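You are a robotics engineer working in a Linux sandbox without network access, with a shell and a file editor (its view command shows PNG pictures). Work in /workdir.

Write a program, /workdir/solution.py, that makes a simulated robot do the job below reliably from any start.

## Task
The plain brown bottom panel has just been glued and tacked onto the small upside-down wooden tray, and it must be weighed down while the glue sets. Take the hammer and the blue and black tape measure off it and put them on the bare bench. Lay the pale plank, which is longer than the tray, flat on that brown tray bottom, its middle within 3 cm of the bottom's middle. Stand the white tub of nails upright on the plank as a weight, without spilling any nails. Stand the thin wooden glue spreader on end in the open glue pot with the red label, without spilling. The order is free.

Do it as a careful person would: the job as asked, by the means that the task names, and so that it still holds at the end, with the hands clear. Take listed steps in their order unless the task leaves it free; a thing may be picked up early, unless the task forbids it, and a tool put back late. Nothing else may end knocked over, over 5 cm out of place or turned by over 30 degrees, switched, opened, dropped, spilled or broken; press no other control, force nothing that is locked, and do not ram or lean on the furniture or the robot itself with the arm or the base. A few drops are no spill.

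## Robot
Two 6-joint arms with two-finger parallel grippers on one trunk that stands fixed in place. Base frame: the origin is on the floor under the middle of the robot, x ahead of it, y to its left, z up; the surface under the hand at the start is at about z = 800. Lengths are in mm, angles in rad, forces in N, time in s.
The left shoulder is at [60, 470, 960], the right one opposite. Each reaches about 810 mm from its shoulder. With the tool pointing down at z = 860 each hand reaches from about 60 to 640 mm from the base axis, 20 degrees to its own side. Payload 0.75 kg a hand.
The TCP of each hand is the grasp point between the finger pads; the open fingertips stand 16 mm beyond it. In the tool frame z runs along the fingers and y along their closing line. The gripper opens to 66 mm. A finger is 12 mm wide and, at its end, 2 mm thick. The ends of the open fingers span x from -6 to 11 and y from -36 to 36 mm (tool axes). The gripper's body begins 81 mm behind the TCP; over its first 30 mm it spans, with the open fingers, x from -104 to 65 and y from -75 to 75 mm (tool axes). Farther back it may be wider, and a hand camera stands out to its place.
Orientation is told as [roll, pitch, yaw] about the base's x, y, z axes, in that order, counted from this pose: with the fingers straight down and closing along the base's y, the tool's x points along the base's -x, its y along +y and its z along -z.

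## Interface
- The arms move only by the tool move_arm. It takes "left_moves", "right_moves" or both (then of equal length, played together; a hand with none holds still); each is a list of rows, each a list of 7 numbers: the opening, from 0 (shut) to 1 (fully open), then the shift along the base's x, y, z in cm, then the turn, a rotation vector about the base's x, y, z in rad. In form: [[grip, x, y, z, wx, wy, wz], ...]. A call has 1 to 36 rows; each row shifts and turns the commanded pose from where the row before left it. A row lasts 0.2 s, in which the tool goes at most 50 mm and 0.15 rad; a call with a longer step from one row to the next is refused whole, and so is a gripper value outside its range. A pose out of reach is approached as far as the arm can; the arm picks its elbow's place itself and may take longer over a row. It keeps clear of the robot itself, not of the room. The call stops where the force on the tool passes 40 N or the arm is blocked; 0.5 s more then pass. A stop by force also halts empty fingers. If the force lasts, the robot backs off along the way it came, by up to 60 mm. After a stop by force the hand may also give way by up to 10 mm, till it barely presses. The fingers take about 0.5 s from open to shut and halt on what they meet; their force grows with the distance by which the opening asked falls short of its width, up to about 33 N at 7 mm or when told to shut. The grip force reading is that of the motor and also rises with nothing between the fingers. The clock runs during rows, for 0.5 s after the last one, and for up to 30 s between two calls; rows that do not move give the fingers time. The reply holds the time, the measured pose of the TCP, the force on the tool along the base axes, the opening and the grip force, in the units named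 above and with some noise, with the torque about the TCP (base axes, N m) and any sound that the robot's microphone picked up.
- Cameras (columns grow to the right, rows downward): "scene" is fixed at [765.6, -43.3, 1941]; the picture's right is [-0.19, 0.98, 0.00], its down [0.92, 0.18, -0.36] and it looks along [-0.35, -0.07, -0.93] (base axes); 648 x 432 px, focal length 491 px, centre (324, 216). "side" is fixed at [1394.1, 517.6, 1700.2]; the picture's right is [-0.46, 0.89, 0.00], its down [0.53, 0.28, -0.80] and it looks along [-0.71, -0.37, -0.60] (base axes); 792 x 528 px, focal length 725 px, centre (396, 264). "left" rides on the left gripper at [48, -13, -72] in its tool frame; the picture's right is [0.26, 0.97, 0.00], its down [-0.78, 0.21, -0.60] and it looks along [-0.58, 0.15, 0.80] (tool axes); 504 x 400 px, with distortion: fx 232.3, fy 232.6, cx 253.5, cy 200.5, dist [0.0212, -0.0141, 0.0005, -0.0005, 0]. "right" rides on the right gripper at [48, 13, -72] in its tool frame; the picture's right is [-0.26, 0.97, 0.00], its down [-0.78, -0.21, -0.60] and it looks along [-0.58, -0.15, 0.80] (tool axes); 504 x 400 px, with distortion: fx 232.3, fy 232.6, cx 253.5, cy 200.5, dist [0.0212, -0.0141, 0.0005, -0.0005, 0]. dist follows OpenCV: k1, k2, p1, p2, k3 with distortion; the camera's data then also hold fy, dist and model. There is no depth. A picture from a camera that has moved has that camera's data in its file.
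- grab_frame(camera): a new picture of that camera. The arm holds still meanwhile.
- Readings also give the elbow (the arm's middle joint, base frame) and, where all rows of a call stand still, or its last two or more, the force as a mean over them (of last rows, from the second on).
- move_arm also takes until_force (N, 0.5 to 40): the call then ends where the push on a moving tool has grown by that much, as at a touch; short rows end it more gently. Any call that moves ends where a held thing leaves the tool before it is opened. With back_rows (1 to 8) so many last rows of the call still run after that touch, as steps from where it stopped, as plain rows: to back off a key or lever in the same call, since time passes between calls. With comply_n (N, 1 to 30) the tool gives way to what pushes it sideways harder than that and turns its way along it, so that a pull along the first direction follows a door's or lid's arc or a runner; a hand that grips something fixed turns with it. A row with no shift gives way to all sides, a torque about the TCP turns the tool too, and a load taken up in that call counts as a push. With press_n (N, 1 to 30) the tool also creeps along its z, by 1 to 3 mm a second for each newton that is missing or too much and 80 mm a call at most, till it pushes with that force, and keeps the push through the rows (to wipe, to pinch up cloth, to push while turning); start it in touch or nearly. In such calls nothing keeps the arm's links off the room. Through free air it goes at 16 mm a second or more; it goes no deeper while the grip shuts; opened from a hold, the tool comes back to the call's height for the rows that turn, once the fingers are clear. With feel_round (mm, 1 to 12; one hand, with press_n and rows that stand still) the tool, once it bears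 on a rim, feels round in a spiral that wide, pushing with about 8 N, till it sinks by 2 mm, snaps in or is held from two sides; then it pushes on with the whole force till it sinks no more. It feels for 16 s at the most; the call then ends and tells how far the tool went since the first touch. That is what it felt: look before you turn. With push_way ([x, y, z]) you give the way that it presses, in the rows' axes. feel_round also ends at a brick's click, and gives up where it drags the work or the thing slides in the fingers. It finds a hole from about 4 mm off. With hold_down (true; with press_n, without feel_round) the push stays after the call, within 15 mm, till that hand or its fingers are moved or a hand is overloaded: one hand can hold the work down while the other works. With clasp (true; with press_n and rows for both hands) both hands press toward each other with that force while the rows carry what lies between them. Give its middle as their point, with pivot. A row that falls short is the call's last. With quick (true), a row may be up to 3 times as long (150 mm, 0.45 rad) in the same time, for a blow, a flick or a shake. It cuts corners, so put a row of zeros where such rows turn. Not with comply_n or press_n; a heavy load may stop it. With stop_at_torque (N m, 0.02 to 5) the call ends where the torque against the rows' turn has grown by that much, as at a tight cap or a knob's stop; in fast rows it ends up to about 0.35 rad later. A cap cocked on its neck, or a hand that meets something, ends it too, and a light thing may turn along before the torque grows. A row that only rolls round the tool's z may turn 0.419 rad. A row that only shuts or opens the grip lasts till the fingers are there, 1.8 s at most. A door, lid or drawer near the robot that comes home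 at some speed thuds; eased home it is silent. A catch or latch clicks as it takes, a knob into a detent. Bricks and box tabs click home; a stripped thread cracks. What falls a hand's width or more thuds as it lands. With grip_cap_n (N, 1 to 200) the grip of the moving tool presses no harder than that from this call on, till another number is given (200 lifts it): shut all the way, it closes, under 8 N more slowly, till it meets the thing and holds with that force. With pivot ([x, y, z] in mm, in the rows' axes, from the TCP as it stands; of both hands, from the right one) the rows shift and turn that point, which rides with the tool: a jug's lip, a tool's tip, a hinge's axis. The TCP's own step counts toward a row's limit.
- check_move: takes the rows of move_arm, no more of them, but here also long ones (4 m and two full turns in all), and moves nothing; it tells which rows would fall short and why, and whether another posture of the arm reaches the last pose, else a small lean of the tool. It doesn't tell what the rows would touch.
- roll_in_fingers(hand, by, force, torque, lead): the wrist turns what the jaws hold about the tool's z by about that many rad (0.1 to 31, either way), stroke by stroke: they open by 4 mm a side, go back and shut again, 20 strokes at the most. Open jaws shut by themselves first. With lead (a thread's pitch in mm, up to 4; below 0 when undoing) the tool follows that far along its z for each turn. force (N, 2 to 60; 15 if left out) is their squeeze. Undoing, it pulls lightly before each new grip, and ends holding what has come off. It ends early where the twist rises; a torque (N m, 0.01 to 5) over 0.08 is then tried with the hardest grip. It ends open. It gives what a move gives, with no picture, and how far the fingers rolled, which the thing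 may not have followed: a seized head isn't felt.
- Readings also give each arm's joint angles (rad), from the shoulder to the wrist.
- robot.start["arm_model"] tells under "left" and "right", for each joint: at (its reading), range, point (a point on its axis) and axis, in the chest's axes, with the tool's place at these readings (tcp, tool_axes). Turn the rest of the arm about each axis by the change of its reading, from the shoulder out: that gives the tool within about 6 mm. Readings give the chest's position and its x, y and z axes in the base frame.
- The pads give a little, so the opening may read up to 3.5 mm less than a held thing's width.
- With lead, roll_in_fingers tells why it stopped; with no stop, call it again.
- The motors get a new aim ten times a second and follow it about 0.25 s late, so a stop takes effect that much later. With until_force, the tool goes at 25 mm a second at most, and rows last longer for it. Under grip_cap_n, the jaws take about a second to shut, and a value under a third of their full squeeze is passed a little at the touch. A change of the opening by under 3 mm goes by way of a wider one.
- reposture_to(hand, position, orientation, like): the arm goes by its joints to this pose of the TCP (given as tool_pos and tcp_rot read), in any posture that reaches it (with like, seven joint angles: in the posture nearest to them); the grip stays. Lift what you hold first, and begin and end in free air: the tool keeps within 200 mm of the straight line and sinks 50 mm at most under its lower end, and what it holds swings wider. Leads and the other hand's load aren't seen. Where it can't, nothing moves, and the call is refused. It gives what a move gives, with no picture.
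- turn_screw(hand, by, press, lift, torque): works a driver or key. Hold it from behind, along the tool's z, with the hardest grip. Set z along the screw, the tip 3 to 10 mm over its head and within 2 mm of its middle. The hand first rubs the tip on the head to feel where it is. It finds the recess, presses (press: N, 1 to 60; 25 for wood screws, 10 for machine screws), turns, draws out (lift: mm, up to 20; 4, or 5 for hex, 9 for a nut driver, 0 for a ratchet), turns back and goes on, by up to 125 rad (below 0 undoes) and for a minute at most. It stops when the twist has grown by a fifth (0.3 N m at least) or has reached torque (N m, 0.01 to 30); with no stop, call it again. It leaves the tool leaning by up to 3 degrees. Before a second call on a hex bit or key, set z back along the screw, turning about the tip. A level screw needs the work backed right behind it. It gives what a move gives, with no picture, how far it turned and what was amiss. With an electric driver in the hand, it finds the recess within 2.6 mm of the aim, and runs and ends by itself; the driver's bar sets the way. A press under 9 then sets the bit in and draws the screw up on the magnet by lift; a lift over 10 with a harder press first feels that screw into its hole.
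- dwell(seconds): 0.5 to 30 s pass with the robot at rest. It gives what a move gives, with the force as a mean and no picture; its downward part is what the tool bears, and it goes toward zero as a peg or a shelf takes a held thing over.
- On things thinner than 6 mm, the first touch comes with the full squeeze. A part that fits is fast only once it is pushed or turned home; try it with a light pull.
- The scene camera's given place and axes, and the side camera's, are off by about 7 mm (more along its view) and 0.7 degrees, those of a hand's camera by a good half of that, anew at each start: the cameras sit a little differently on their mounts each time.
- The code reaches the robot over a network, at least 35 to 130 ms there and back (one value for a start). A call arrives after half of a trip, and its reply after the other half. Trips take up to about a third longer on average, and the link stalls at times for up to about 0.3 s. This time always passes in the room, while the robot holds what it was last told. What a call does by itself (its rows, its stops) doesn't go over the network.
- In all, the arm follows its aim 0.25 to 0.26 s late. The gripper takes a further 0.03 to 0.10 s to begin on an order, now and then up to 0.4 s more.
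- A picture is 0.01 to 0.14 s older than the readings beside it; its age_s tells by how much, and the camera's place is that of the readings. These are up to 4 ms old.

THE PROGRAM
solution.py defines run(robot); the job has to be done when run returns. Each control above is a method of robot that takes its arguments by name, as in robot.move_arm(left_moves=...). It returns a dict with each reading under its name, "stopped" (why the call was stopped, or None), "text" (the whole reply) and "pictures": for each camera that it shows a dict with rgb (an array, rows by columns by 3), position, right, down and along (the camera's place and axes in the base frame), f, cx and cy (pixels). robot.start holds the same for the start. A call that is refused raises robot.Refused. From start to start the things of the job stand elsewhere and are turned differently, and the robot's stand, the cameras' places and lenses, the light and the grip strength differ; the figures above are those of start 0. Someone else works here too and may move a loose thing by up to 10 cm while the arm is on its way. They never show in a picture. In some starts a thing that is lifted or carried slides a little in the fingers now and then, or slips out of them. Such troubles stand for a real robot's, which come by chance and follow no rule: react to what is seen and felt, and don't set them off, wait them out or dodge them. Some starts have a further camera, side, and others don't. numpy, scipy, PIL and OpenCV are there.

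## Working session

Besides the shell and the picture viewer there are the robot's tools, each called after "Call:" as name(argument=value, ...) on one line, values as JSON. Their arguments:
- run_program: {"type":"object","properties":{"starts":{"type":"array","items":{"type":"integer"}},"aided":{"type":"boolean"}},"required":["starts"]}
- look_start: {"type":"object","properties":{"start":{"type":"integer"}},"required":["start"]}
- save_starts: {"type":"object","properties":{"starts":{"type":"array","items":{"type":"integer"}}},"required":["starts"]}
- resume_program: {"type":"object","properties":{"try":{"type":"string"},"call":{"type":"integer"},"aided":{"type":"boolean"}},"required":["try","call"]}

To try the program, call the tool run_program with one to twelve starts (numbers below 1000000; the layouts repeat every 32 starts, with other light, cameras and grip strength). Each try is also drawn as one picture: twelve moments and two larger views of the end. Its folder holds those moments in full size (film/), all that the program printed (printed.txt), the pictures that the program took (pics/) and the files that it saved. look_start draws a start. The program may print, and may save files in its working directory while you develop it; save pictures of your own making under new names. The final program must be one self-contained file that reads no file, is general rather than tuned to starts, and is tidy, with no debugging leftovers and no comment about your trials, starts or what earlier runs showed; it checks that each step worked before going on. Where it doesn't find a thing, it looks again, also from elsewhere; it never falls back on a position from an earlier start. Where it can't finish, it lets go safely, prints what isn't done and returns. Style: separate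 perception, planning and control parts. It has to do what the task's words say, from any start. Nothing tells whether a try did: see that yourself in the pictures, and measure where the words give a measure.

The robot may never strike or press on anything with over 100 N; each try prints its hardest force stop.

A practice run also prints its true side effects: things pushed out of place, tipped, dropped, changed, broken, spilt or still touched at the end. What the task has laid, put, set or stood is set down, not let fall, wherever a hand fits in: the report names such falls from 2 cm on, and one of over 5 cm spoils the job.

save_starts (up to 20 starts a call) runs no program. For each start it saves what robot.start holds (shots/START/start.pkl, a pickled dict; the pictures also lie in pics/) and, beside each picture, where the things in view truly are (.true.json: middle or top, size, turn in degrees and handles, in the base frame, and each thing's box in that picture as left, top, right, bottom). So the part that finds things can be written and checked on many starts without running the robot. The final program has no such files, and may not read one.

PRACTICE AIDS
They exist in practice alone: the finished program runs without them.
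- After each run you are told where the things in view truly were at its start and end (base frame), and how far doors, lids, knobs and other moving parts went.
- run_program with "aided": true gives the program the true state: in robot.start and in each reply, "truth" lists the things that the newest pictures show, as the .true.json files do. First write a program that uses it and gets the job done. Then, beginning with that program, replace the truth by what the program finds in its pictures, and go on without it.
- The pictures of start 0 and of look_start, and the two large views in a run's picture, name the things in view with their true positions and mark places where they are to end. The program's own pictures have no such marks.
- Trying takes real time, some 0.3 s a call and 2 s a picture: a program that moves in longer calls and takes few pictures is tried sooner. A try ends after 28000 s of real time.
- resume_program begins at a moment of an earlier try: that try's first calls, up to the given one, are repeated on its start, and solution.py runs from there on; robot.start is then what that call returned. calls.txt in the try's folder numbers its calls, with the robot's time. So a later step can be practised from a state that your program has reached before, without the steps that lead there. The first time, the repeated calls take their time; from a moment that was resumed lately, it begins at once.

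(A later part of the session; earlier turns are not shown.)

Call:
run_program(starts=[30511,2351,40017,40057,40090,40122,30808,30875,30908,30941,30974,31007], aided=true)

```text
start 30511: the program ran to its end; ended at 750 s after 350 calls; force stops 0; side effects: none; picture: runs/035_start30511/film.png
truly, at the start (base frame, mm): tape measure middle [510.0, -176.0, 885.0], turned 90.0 degrees; concrete bench top [980.0, 60.0, 800.0], turned 90.0 degrees; hammer middle [585.0, -164.0, 863.0], turned 90.0 degrees; plank middle [330.0, -156.0, 810.0], turned 90.0 degrees; tray bottom middle [560.0, -116.0, 849.0], turned 90.0 degrees; nail tub middle [609.0, 106.0, 827.0], turned -152.0 degrees; glue spreader middle [506.0, 379.0, 805.0], turned -89.0 degrees; glue pot top [335.0, 197.0, 804.0], turned -116.0 degrees; glue pot middle [335.0, 197.0, 858.0], turned -116.0 degrees; tray frame middle [560.0, -116.0, 823.0], turned 90.0 degrees; dry leaf middle [668.0, -380.0, 805.0], turned 26.0 degrees; sanding block middle [360.0, -570.0, 815.0], turned 98.0 degrees
truly, at the end (base frame, mm): tape measure middle [541.0, -372.0, 833.0], turned 90.0 degrees; concrete bench top [980.0, 60.0, 800.0], turned 90.0 degrees; hammer middle [390.0, -350.0, 811.0], turned 60.0 degrees; plank middle [562.0, -112.0, 862.0], turned 89.0 degrees; tray bottom middle [560.0, -116.0, 849.0], turned 90.0 degrees; nail tub middle [560.0, -116.0, 899.0], turned -91.0 degrees; glue spreader middle [354.0, 187.0, 906.0], turned -35.0 degrees; glue pot top [335.0, 197.0, 804.0], turned -116.0 degrees; timber block middle [400.0, 800.0, 822.0], turned 95.0 degrees; short slat middle [350.0, -950.0, 806.0], turned 86.0 degrees
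t218 Setback: the hammer slipped out of the fingers
t750 cpu 288 calls 351

start 2351: the program ran to its end; ended at 570 s after 311 calls; force stops 0; side effects: none; picture: runs/035_start2351/film.png
truly, at the start (base frame, mm): tape measure middle [510.0, -176.0, 885.0], turned 90.0 degrees; concrete bench top [980.0, 60.0, 800.0], turned 90.0 degrees; hammer middle [585.0, -164.0, 863.0], turned 90.0 degrees; plank middle [330.0, -156.0, 810.0], turned 90.0 degrees; tray bottom middle [560.0, -116.0, 849.0], turned 90.0 degrees; nail tub middle [609.0, 106.0, 827.0], turned -152.0 degrees; glue spreader middle [506.0, 379.0, 805.0], turned -89.0 degrees; glue pot top [335.0, 197.0, 804.0], turned -116.0 degrees; glue pot middle [335.0, 197.0, 858.0], turned -116.0 degrees; sanding block middle [360.0, -570.0, 815.0], turned 98.0 degrees; tray frame middle [530.0, -635.0, 823.0], turned 94.0 degrees; short slat middle [350.0, -950.0, 806.0], turned 86.0 degrees; short slat middle [420.0, -955.0, 806.0], turned 93.0 degrees; long slat middle [495.0, -910.0, 806.0], turned 88.0 degrees; tray frame middle [560.0, -116.0, 823.0], turned 90.0 degrees; twig middle [722.0, 185.0, 801.0], turned 29.0 degrees
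truly, at the end (base frame, mm): tape measure middle [554.0, -362.0, 833.0], turned 90.0 degrees; concrete bench top [980.0, 60.0, 800.0], turned 90.0 degrees; hammer middle [406.0, -364.0, 811.0], turned 60.0 degrees; plank middle [561.0, -117.0, 862.0], turned 90.0 degrees; tray bottom middle [560.0, -116.0, 849.0], turned 90.0 degrees; nail tub middle [559.0, -115.0, 899.0], turned 108.0 degrees; glue spreader middle [354.0, 195.0, 905.0], turned -7.0 degrees; glue pot top [335.0, 197.0, 804.0], turned -116.0 degrees; timber block middle [400.0, 800.0, 822.0], turned 95.0 degrees; short slat middle [350.0, -950.0, 806.0], turned 86.0 degrees; sanding block middle [360.0, -570.0, 815.0], turned 98.0 degrees
t570 cpu 228 calls 312

start 40017: the program ran to its end; ended at 498 s after 260 calls; force stops 0; side effects: none; picture: runs/035_start40017/film.png
truly, at the start (base frame, mm): tape measure middle [460.0, -128.0, 885.0], turned 90.0 degrees; concrete bench top [930.0, 60.0, 800.0], turned 90.0 degrees; hammer middle [535.0, -116.0, 863.0], turned 90.0 degrees; plank middle [374.0, -147.0, 810.0], turned 90.0 degrees; tray bottom middle [510.0, -68.0, 849.0], turned 90.0 degrees; nail tub middle [483.0, 169.0, 827.0], turned -70.0 degrees; glue spreader middle [359.0, 474.0, 805.0], turned 35.0 degrees; glue pot top [261.0, 148.0, 804.0], turned -2.0 degrees; glue pot middle [261.0, 148.0, 858.0], turned -2.0 degrees; tray frame middle [510.0, -68.0, 823.0], turned 90.0 degrees; dry leaf middle [618.0, -380.0, 805.0], turned 26.0 degrees
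truly, at the end (base frame, mm): tape measure middle [532.0, -398.0, 833.0], turned 91.0 degrees; concrete bench top [930.0, 60.0, 800.0], turned 90.0 degrees; hammer middle [461.0, -384.0, 811.0], turned 68.0 degrees; plank middle [513.0, -67.0, 862.0], turned 90.0 degrees; tray bottom middle [510.0, -68.0, 849.0], turned 90.0 degrees; nail tub middle [513.0, -76.0, 899.0], turned -31.0 degrees; glue spreader middle [244.0, 154.0, 897.0], turned 161.0 degrees; glue pot top [261.0, 148.0, 804.0], turned -2.0 degrees; timber block middle [350.0, 800.0, 822.0], turned 95.0 degrees; sanding block middle [310.0, -570.0, 815.0], turned 98.0 degrees; short slat middle [300.0, -950.0, 806.0], turned 86.0 degrees; short slat middle [370.0, -955.0, 806.0], turned 93.0 degrees
truly, parts that move: pincers handle turns from 0 (shut) to 32 (open) degrees: 25 at the start, 25 to 25 on the way, 25 at the end
t498 cpu 202 calls 261

start 40057: the program ran to its end; ended at 815 s after 436 calls; force stops 5, the hardest at 40 N; side effects: none; picture: runs/035_start40057/film.png
truly, at the start (base frame, mm): tape measure middle [458.0, -196.0, 885.0], turned 88.0 degrees; concrete bench top [930.0, 60.0, 800.0], turned 90.0 degrees; hammer middle [536.0, -189.0, 863.0], turned 90.0 degrees; plank middle [375.0, -152.0, 810.0], turned 90.0 degrees; tray bottom middle [510.0, -141.0, 849.0], turned 90.0 degrees; nail tub middle [535.0, 97.0, 827.0], turned -174.0 degrees; glue spreader middle [417.0, 151.0, 805.0], turned -97.0 degrees; glue pot top [308.0, 191.0, 804.0], turned -48.0 degrees; glue pot middle [308.0, 191.0, 858.0], turned -48.0 degrees; tray frame middle [510.0, -141.0, 823.0], turned 90.0 degrees; dry leaf middle [619.0, -380.0, 805.0], turned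 26.0 degrees; sanding block middle [310.0, -570.0, 815.0], turned 98.0 degrees
truly, at the end (base frame, mm): tape measure middle [360.0, -415.0, 833.0], turned 88.0 degrees; hammer middle [545.0, -421.0, 811.0], turned 165.0 degrees; plank middle [513.0, -141.0, 862.0], turned 90.0 degrees; tray bottom middle [510.0, -141.0, 849.0], turned 90.0 degrees; nail tub middle [514.0, -143.0, 899.0], turned 136.0 degrees; glue spreader middle [301.0, 168.0, 904.0], turned -106.0 degrees; glue pot top [308.0, 191.0, 804.0], turned -48.0 degrees; short slat middle [300.0, -950.0, 806.0], turned 86.0 degrees; sanding block middle [310.0, -570.0, 815.0], turned 98.0 degrees
truly, parts that move: pincers handle turns from 0 (shut) to 32 (open) degrees: 25 at the start, 25 to 25 on the way, 25 at the end
t432 Setback: the left arm stopped in row 4 (left hand): the force on the tool passed its limit at 40 N (the readings are from after the stop); the commanded pose is now the measured one
t436 Setback: no clear way for the nail tub
t442 Setback: the left arm stopped in row 5 (left hand): the force on the tool passed its limit at 40 N (the readings are from after the stop); the commanded pose is now the measured one
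t447 Setback: the left arm stopped in row 3 (left hand): the force on the tool passed its limit at 40 N (the readings are from after the stop); the commanded pose is now the measured one
t454 Setback: the left arm stopped in row 3 (left hand): the force on the tool passed its limit at 40 N (the readings are from after the stop); the commanded pose is now the measured one
t461 Setback: the left arm stopped in row 3 (left hand): the force on the tool passed its limit at 40 N (the readings are from after the stop); the commanded pose is now the measured one
t815 cpu 308 calls 437

start 40090: the program ran to its end; ended at 552 s after 284 calls; force stops 2, the hardest at 40 N; side effects: none; picture: runs/035_start40090/film.png
truly, at the start (base frame, mm): tape measure middle [510.0, -107.0, 885.0], turned 90.0 degrees; concrete bench top [980.0, 60.0, 800.0], turned 90.0 degrees; hammer middle [586.0, -95.0, 863.0], turned 90.0 degrees; plank middle [405.0, -178.0, 810.0], turned 90.0 degrees; tray bottom middle [560.0, -47.0, 849.0], turned 90.0 degrees; nail tub middle [605.0, 185.0, 827.0], turned -104.0 degrees; glue spreader middle [412.0, 475.0, 805.0], turned -137.0 degrees; glue pot top [405.0, 328.0, 804.0], turned -17.0 degrees; sanding block middle [360.0, -570.0, 815.0], turned 98.0 degrees; glue pot middle [405.0, 328.0, 858.0], turned -17.0 degrees; tray frame middle [530.0, -635.0, 823.0], turned 94.0 degrees; short slat middle [350.0, -950.0, 806.0], turned 86.0 degrees; long slat middle [495.0, -910.0, 806.0], turned 88.0 degrees; short slat middle [420.0, -955.0, 806.0], turned 93.0 degrees; tray frame middle [560.0, -47.0, 823.0], turned 90.0 degrees; long slat middle [570.0, -915.0, 806.0], turned 92.0 degrees
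truly, at the end (base frame, mm): tape measure middle [576.0, -348.0, 833.0], turned 75.0 degrees; hammer middle [421.0, 140.0, 811.0], turned 96.0 degrees; plank middle [560.0, -49.0, 862.0], turned 75.0 degrees; tray bottom middle [560.0, -47.0, 849.0], turned 90.0 degrees; nail tub middle [557.0, -54.0, 899.0], turned -90.0 degrees; glue spreader middle [410.0, 352.0, 905.0], turned 70.0 degrees; glue pot top [405.0, 328.0, 804.0], turned -17.0 degrees; timber block middle [400.0, 800.0, 822.0], turned 95.0 degrees; sanding block middle [360.0, -570.0, 815.0], turned 98.0 degrees; short slat middle [350.0, -950.0, 806.0], turned 86.0 degrees
t198 Setback: the left arm stopped in row 5 (left hand): the force on the tool passed its limit at 40 N (the readings are from after the stop); the commanded pose is now the measured one
t204 Setback: the left arm stopped in row 4 (left hand): the force on the tool passed its limit at 40 N (the readings are from after the stop); the commanded pose is now the measured one
t552 cpu 236 calls 285

start 40122: the program ran to its end; ended at 542 s after 290 calls; force stops 5, the hardest at 40 N; side effects: none; picture: runs/035_start40122/film.png
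truly, at the start (base frame, mm): tape measure middle [510.0, -107.0, 885.0], turned 90.0 degrees; concrete bench top [980.0, 60.0, 800.0], turned 90.0 degrees; hammer middle [585.0, -95.0, 863.0], turned 90.0 degrees; plank middle [405.0, -178.0, 810.0], turned 90.0 degrees; tray bottom middle [560.0, -47.0, 849.0], turned 90.0 degrees; nail tub middle [605.0, 185.0, 827.0], turned -105.0 degrees; glue spreader middle [412.0, 475.0, 805.0], turned -137.0 degrees; glue pot top [405.0, 328.0, 804.0], turned -18.0 degrees; tray frame middle [530.0, -635.0, 823.0], turned 94.0 degrees; long slat middle [495.0, -910.0, 806.0], turned 88.0 degrees; short slat middle [420.0, -955.0, 806.0], turned 93.0 degrees; sanding block middle [360.0, -570.0, 815.0], turned 98.0 degrees; short slat middle [350.0, -950.0, 806.0], turned 86.0 degrees; long slat middle [570.0, -915.0, 806.0], turned 92.0 degrees; glue pot middle [405.0, 328.0, 858.0], turned -18.0 degrees; dry leaf middle [710.0, -860.0, 802.0], turned 21.0 degrees
truly, at the end (base frame, mm): tape measure middle [568.0, -396.0, 833.0], turned 90.0 degrees; concrete bench top [980.0, 60.0, 800.0], turned 90.0 degrees; hammer middle [506.0, -354.0, 811.0], turned 67.0 degrees; plank middle [559.0, -48.0, 862.0], turned 76.0 degrees; tray bottom middle [560.0, -47.0, 849.0], turned 90.0 degrees; nail tub middle [565.0, -49.0, 899.0], turned -129.0 degrees; glue spreader middle [416.0, 315.0, 898.0], turned -55.0 degrees; glue pot top [405.0, 328.0, 804.0], turned -17.0 degrees; timber block middle [400.0, 800.0, 822.0], turned 95.0 degrees; short slat middle [350.0, -950.0, 806.0], turned 86.0 degrees; sanding block middle [360.0, -570.0, 815.0], turned 98.0 degrees
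t170 Not where it was: hammer
t214 Setback: the right arm stopped in row 2 (right hand): the force on the tool passed its limit at 40 N (the readings are from after the stop); the commanded pose is now the measured one
t220 Setback: the right arm stopped in row 4 (right hand): the force on the tool passed its limit at 40 N (the readings are from after the stop); the commanded pose is now the measured one
t226 Setback: the right arm stopped in row 3 (right hand): the force on the tool passed its limit at 40 N (the readings are from after the stop); the commanded pose is now the measured one
t233 Setback: the right arm stopped in row 3 (right hand): the force on the tool passed its limit at 40 N (the readings are from after the stop); the commanded pose is now the measured one
t240 Setback: the right arm stopped in row 4 (right hand): the force on the tool passed its limit at 40 N (the readings are from after the stop); the commanded pose is now the measured one
t542 cpu 224 calls 291

start 30808: the program ran to its end; ended at 452 s after 231 calls; force stops 0; side effects: none; picture: runs/035_start30808/film.png
truly, at the start (base frame, mm): tape measure middle [412.0, -53.0, 885.0], turned 88.0 degrees; concrete bench top [930.0, 60.0, 800.0], turned 90.0 degrees; hammer middle [498.0, -38.0, 863.0], turned 90.0 degrees; plank middle [270.0, 50.0, 810.0], turned 90.0 degrees; tray bottom middle [473.0, 10.0, 849.0], turned 90.0 degrees; nail tub middle [515.0, 303.0, 827.0], turned 83.0 degrees; glue spreader middle [278.0, 494.0, 805.0], turned 96.0 degrees; glue pot top [371.0, 226.0, 804.0], turned -138.0 degrees; glue pot middle [371.0, 226.0, 858.0], turned -138.0 degrees; tray frame middle [473.0, 10.0, 823.0], turned 90.0 degrees; glue pot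 lid middle [650.0, 450.0, 805.0], turned 90.0 degrees
truly, at the end (base frame, mm): tape measure middle [451.0, -269.0, 833.0], turned 88.0 degrees; concrete bench top [930.0, 60.0, 800.0], turned 90.0 degrees; hammer middle [376.0, -292.0, 811.0], turned 98.0 degrees; plank middle [476.0, 10.0, 862.0], turned 82.0 degrees; tray bottom middle [473.0, 10.0, 849.0], turned 90.0 degrees; nail tub middle [474.0, 7.0, 899.0], turned 57.0 degrees; glue spreader middle [385.0, 217.0, 898.0], turned -37.0 degrees; glue pot top [371.0, 226.0, 804.0], turned -138.0 degrees; timber block middle [350.0, 800.0, 822.0], turned 95.0 degrees; short slat middle [300.0, -950.0, 806.0], turned 86.0 degrees; sanding block middle [310.0, -570.0, 815.0], turned 98.0 degrees; short slat middle [370.0, -955.0, 806.0], turned 93.0 degrees
t451 cpu 193 calls 232

start 30875: the program ran to its end; ended at 436 s after 221 calls; force stops 0; side effects: none; picture: runs/035_start30875/film.png
truly, at the start (base frame, mm): tape measure middle [461.0, -148.0, 885.0], turned 90.0 degrees; concrete bench top [930.0, 110.0, 800.0], turned 90.0 degrees; hammer middle [536.0, -136.0, 863.0], turned 90.0 degrees; plank middle [279.0, -66.0, 810.0], turned 90.0 degrees; tray bottom middle [510.0, -88.0, 849.0], turned 90.0 degrees; nail tub middle [519.0, 228.0, 827.0], turned 84.0 degrees; glue spreader middle [336.0, 323.0, 805.0], turned -142.0 degrees; glue pot top [386.0, 192.0, 804.0], turned 0.0 degrees; glue pot middle [386.0, 192.0, 858.0], turned 0.0 degrees; tray frame middle [510.0, -88.0, 823.0], turned 90.0 degrees
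truly, at the end (base frame, mm): tape measure middle [393.0, -391.0, 833.0], turned 90.0 degrees; hammer middle [596.0, -399.0, 811.0], turned 120.0 degrees; plank middle [510.0, -87.0, 862.0], turned 91.0 degrees; tray bottom middle [510.0, -88.0, 849.0], turned 90.0 degrees; nail tub middle [508.0, -95.0, 899.0], turned 109.0 degrees; glue spreader middle [375.0, 177.0, 904.0], turned -123.0 degrees; glue pot top [386.0, 192.0, 804.0], turned 0.0 degrees; timber block middle [350.0, 850.0, 822.0], turned 95.0 degrees; short slat middle [300.0, -900.0, 806.0], turned 86.0 degrees; short slat middle [370.0, -905.0, 806.0], turned 93.0 degrees; sanding block middle [310.0, -520.0, 815.0], turned 98.0 degrees
t436 cpu 188 calls 222

start 30908: the program ran to its end; ended at 505 s after 270 calls; force stops 0; side effects: none; picture: runs/035_start30908/film.png
truly, at the start (base frame, mm): tape measure middle [510.0, -193.0, 885.0], turned 90.0 degrees; concrete bench top [980.0, 60.0, 800.0], turned 90.0 degrees; hammer middle [585.0, -181.0, 863.0], turned 90.0 degrees; plank middle [365.0, -271.0, 810.0], turned 90.0 degrees; tray bottom middle [560.0, -133.0, 849.0], turned 90.0 degrees; nail tub middle [590.0, 152.0, 827.0], turned 129.0 degrees; glue spreader middle [365.0, 373.0, 805.0], turned -150.0 degrees; glue pot top [362.0, 91.0, 804.0], turned -72.0 degrees; glue pot middle [362.0, 91.0, 858.0], turned -72.0 degrees; tray frame middle [560.0, -133.0, 823.0], turned 90.0 degrees; dry leaf middle [668.0, -380.0, 805.0], turned 26.0 degrees; sanding block middle [360.0, -570.0, 815.0], turned 98.0 degrees
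truly, at the end (base frame, mm): tape measure middle [561.0, -424.0, 833.0], turned 90.0 degrees; hammer middle [457.0, -415.0, 811.0], turned 75.0 degrees; plank middle [561.0, -133.0, 862.0], turned 90.0 degrees; tray bottom middle [560.0, -133.0, 849.0], turned 90.0 degrees; nail tub middle [559.0, -129.0, 899.0], turned 89.0 degrees; glue spreader middle [361.0, 109.0, 897.0], turned 105.0 degrees; timber block middle [400.0, 800.0, 822.0], turned 95.0 degrees; sanding block middle [360.0, -570.0, 815.0], turned 98.0 degrees; short slat middle [350.0, -950.0, 806.0], turned 86.0 degrees
t505 cpu 206 calls 271

start 30941: the program ran to its end; ended at 530 s after 273 calls; force stops 0; side effects: none; picture: runs/035_start30941/film.png
truly, at the start (base frame, mm): tape measure middle [452.0, -87.0, 885.0], turned 99.0 degrees; concrete bench top [930.0, 60.0, 800.0], turned 90.0 degrees; hammer middle [535.0, -79.0, 863.0], turned 90.0 degrees; plank middle [332.0, 60.0, 810.0], turned 90.0 degrees; tray bottom middle [510.0, -31.0, 849.0], turned 90.0 degrees; nail tub middle [512.0, 190.0, 827.0], turned -93.0 degrees; glue spreader middle [398.0, 519.0, 805.0], turned -38.0 degrees; glue pot top [387.0, 330.0, 804.0], turned -118.0 degrees; glue pot middle [387.0, 330.0, 858.0], turned -118.0 degrees; tray frame middle [510.0, -31.0, 823.0], turned 90.0 degrees; glue pot lid middle [650.0, 450.0, 805.0], turned 90.0 degrees
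truly, at the end (base frame, mm): tape measure middle [589.0, -223.0, 833.0], turned 83.0 degrees; concrete bench top [930.0, 60.0, 800.0], turned 90.0 degrees; hammer middle [402.0, -216.0, 811.0], turned 170.0 degrees; plank middle [508.0, -30.0, 862.0], turned 89.0 degrees; tray bottom middle [510.0, -31.0, 849.0], turned 90.0 degrees; nail tub middle [508.0, -33.0, 899.0], turned -82.0 degrees; glue spreader middle [395.0, 316.0, 898.0], turned -64.0 degrees; glue pot top [387.0, 330.0, 804.0], turned -118.0 degrees; timber block middle [350.0, 800.0, 822.0], turned 95.0 degrees; short slat middle [300.0, -950.0, 806.0], turned 86.0 degrees; sanding block middle [310.0, -570.0, 815.0], turned 98.0 degrees; short slat middle [370.0, -955.0, 806.0], turned 93.0 degrees
t530 cpu 204 calls 274

start 30974: the program ran to its end; ended at 586 s after 314 calls; force stops 0; side effects: none; picture: runs/035_start30974/film.png
truly, at the start (base frame, mm): tape measure middle [456.0, -153.0, 885.0], turned 83.0 degrees; concrete bench top [930.0, 110.0, 800.0], turned 90.0 degrees; hammer middle [535.0, -153.0, 863.0], turned 90.0 degrees; plank middle [381.0, -149.0, 810.0], turned 90.0 degrees; tray bottom middle [510.0, -105.0, 849.0], turned 90.0 degrees; nail tub middle [535.0, 104.0, 827.0], turned 97.0 degrees; glue spreader middle [361.0, 408.0, 805.0], turned 14.0 degrees; glue pot top [453.0, 268.0, 804.0], turned 68.0 degrees; glue pot middle [453.0, 268.0, 858.0], turned 68.0 degrees; tray frame middle [510.0, -105.0, 823.0], turned 90.0 degrees; twig middle [672.0, 196.0, 801.0], turned 29.0 degrees; sanding block middle [310.0, -520.0, 815.0], turned 98.0 degrees; dry leaf middle [618.0, -330.0, 805.0], turned 26.0 degrees
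truly, at the end (base frame, mm): tape measure middle [380.0, -403.0, 833.0], turned 81.0 degrees; concrete bench top [930.0, 110.0, 800.0], turned 90.0 degrees; hammer middle [587.0, -414.0, 811.0], turned 120.0 degrees; plank middle [512.0, -105.0, 862.0], turned 90.0 degrees; tray bottom middle [510.0, -105.0, 849.0], turned 90.0 degrees; nail tub middle [512.0, -99.0, 899.0], turned 63.0 degrees; glue spreader middle [473.0, 265.0, 904.0], turned -18.0 degrees; glue pot top [453.0, 268.0, 804.0], turned 68.0 degrees; timber block middle [350.0, 850.0, 822.0], turned 95.0 degrees; short slat middle [300.0, -900.0, 806.0], turned 86.0 degrees; sanding block middle [310.0, -520.0, 815.0], turned 98.0 degrees; short slat middle [370.0, -905.0, 806.0], turned 93.0 degrees
truly, parts that move: pincers handle turns from 0 (shut) to 32 (open) degrees: 25 at the start, 25 to 25 on the way, 25 at the end
t586 cpu 225 calls 315

start 31007: the program ran to its end; ended at 507 s after 276 calls; force stops 0; side effects: none; picture: runs/035_start31007/film.png
truly, at the start (base frame, mm): tape measure middle [391.0, 0.0, 885.0], turned 90.0 degrees; concrete bench top [930.0, 110.0, 800.0], turned 90.0 degrees; hammer middle [466.0, 12.0, 863.0], turned 90.0 degrees; plank middle [310.0, -15.0, 810.0], turned 90.0 degrees; tray bottom middle [441.0, 60.0, 849.0], turned 90.0 degrees; nail tub middle [425.0, 288.0, 827.0], turned -12.0 degrees; glue spreader middle [433.0, 453.0, 805.0], turned -142.0 degrees; glue pot top [276.0, 359.0, 804.0], turned -124.0 degrees; tray frame middle [441.0, 60.0, 823.0], turned 90.0 degrees; glue pot middle [276.0, 359.0, 858.0], turned -124.0 degrees; glue pot lid middle [650.0, 500.0, 805.0], turned 90.0 degrees
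truly, at the end (base frame, mm): tape measure middle [531.0, -237.0, 833.0], turned 92.0 degrees; hammer middle [531.0, 329.0, 811.0], turned 105.0 degrees; plank middle [440.0, 60.0, 862.0], turned 90.0 degrees; tray bottom middle [441.0, 60.0, 849.0], turned 90.0 degrees; nail tub middle [441.0, 62.0, 899.0], turned -65.0 degrees; glue spreader middle [284.0, 344.0, 898.0], turned -65.0 degrees; glue pot top [276.0, 359.0, 804.0], turned -124.0 degrees; timber block middle [350.0, 850.0, 822.0], turned 95.0 degrees; short slat middle [300.0, -900.0, 806.0], turned 86.0 degrees; sanding block middle [310.0, -520.0, 815.0], turned 98.0 degrees; short slat middle [370.0, -905.0, 806.0], turned 93.0 degrees
t180 Not where it was: hammer
t507 cpu 210 calls 277
```

```bash
cd /workdir && ls && ls runs | tail -15 && cat tools/dbg.sh && wc -l src/*
```

```text
pics
runs
shots
solution.py
solution_032.py.bak
src
src_020
src_030
start0
tools
view
034_start30709
034_start30742
034_start30775
035_start2351
035_start30511
035_start30808
035_start30875
035_start30908
035_start30941
035_start30974
035_start31007
035_start40017
035_start40057
035_start40090
035_start40122
#!/bin/bash
# dbg.sh RUN from to [all]
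f=/workdir/runs/$1/debug.txt
awk -v a=${2:-0} -v b=${3:-99999} '{n=substr($1,2)+0; if(n>=a&&n<=b) print}' $f | if [ -z "$4" ]; then grep -v "  send\|  settled\|  learn\|locate FAILED\|  mount\|track lost \[\]"; else cat; fi | sed 's/  */ /g' | cut -c1-${W:-220}
   192 src/a_geom.py
   167 src/b_shapes.py
   310 src/c_view.py
   127 src/d_hand_view.py
   238 src/e_world.py
   116 src/f_arm.py
   420 src/g_plan.py
   222 src/h_control.py
   223 src/i_job.py
   113 src/z_debug.py
  2128 total
```

```bash
cd /workdir && cat runs/035_start40057/printed.txt | tail -30; W=220 tools/dbg.sh 035_start40057 380 520
```

```text
t432 Setback: the left arm stopped in row 4 (left hand): the force on the tool passed its limit at 40 N (the readings are from after the stop); the commanded pose is now the measured one
t436 Setback: no clear way for the nail tub
t442 Setback: the left arm stopped in row 5 (left hand): the force on the tool passed its limit at 40 N (the readings are from after the stop); the commanded pose is now the measured one
t447 Setback: the left arm stopped in row 3 (left hand): the force on the tool passed its limit at 40 N (the readings are from after the stop); the commanded pose is now the measured one
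t454 Setback: the left arm stopped in row 3 (left hand): the force on the tool passed its limit at 40 N (the readings are from after the stop); the commanded pose is now the measured one
t461 Setback: the left arm stopped in row 3 (left hand): the force on the tool passed its limit at 40 N (the readings are from after the stop); the commanded pose is now the measured one
t815 cpu 308 calls 437
[383 t713] LOWERED [ 1.4 -6.4 -0.6 -1.4 -0.4 -0.1] glue spre [312. 73. 803.] 52
[390 t727] PLAN glue spreader pot_goal ('right', 1.3, 'tips', array([-42. , 0. , 4.2]), 'z', array([ 3.4, 0. , -9.4]), 'direct', True)
[410 t758] HELD glue spre [314. 76. 805.] 53 tilt 0.4 TRUE [318.0, 71.0, 806.0] yaw -127.0 tilt 0 z [800.0, 811.0] open 13.6
[410 t758] TAKEN glue spreader open 13.6 grip 23.8
[419 t788] HELD glue spre [ 305. 194. 1054.] -147 tilt 89.8 TRUE [309.0, 189.0, 1053.0] yaw 78.0 tilt 89 z [950.0, 1157.0] open 13.6
[420 t788] swung False
[428 t799] LOWERED [ 0.5 0.3 -1.7 0.5 0.4 -0.3] glue spre [303. 195. 907.] 130
[436 t815] change 0.74
[436 t815] change 0.05
[436 t815] PRINT cpu 308 calls 437
```

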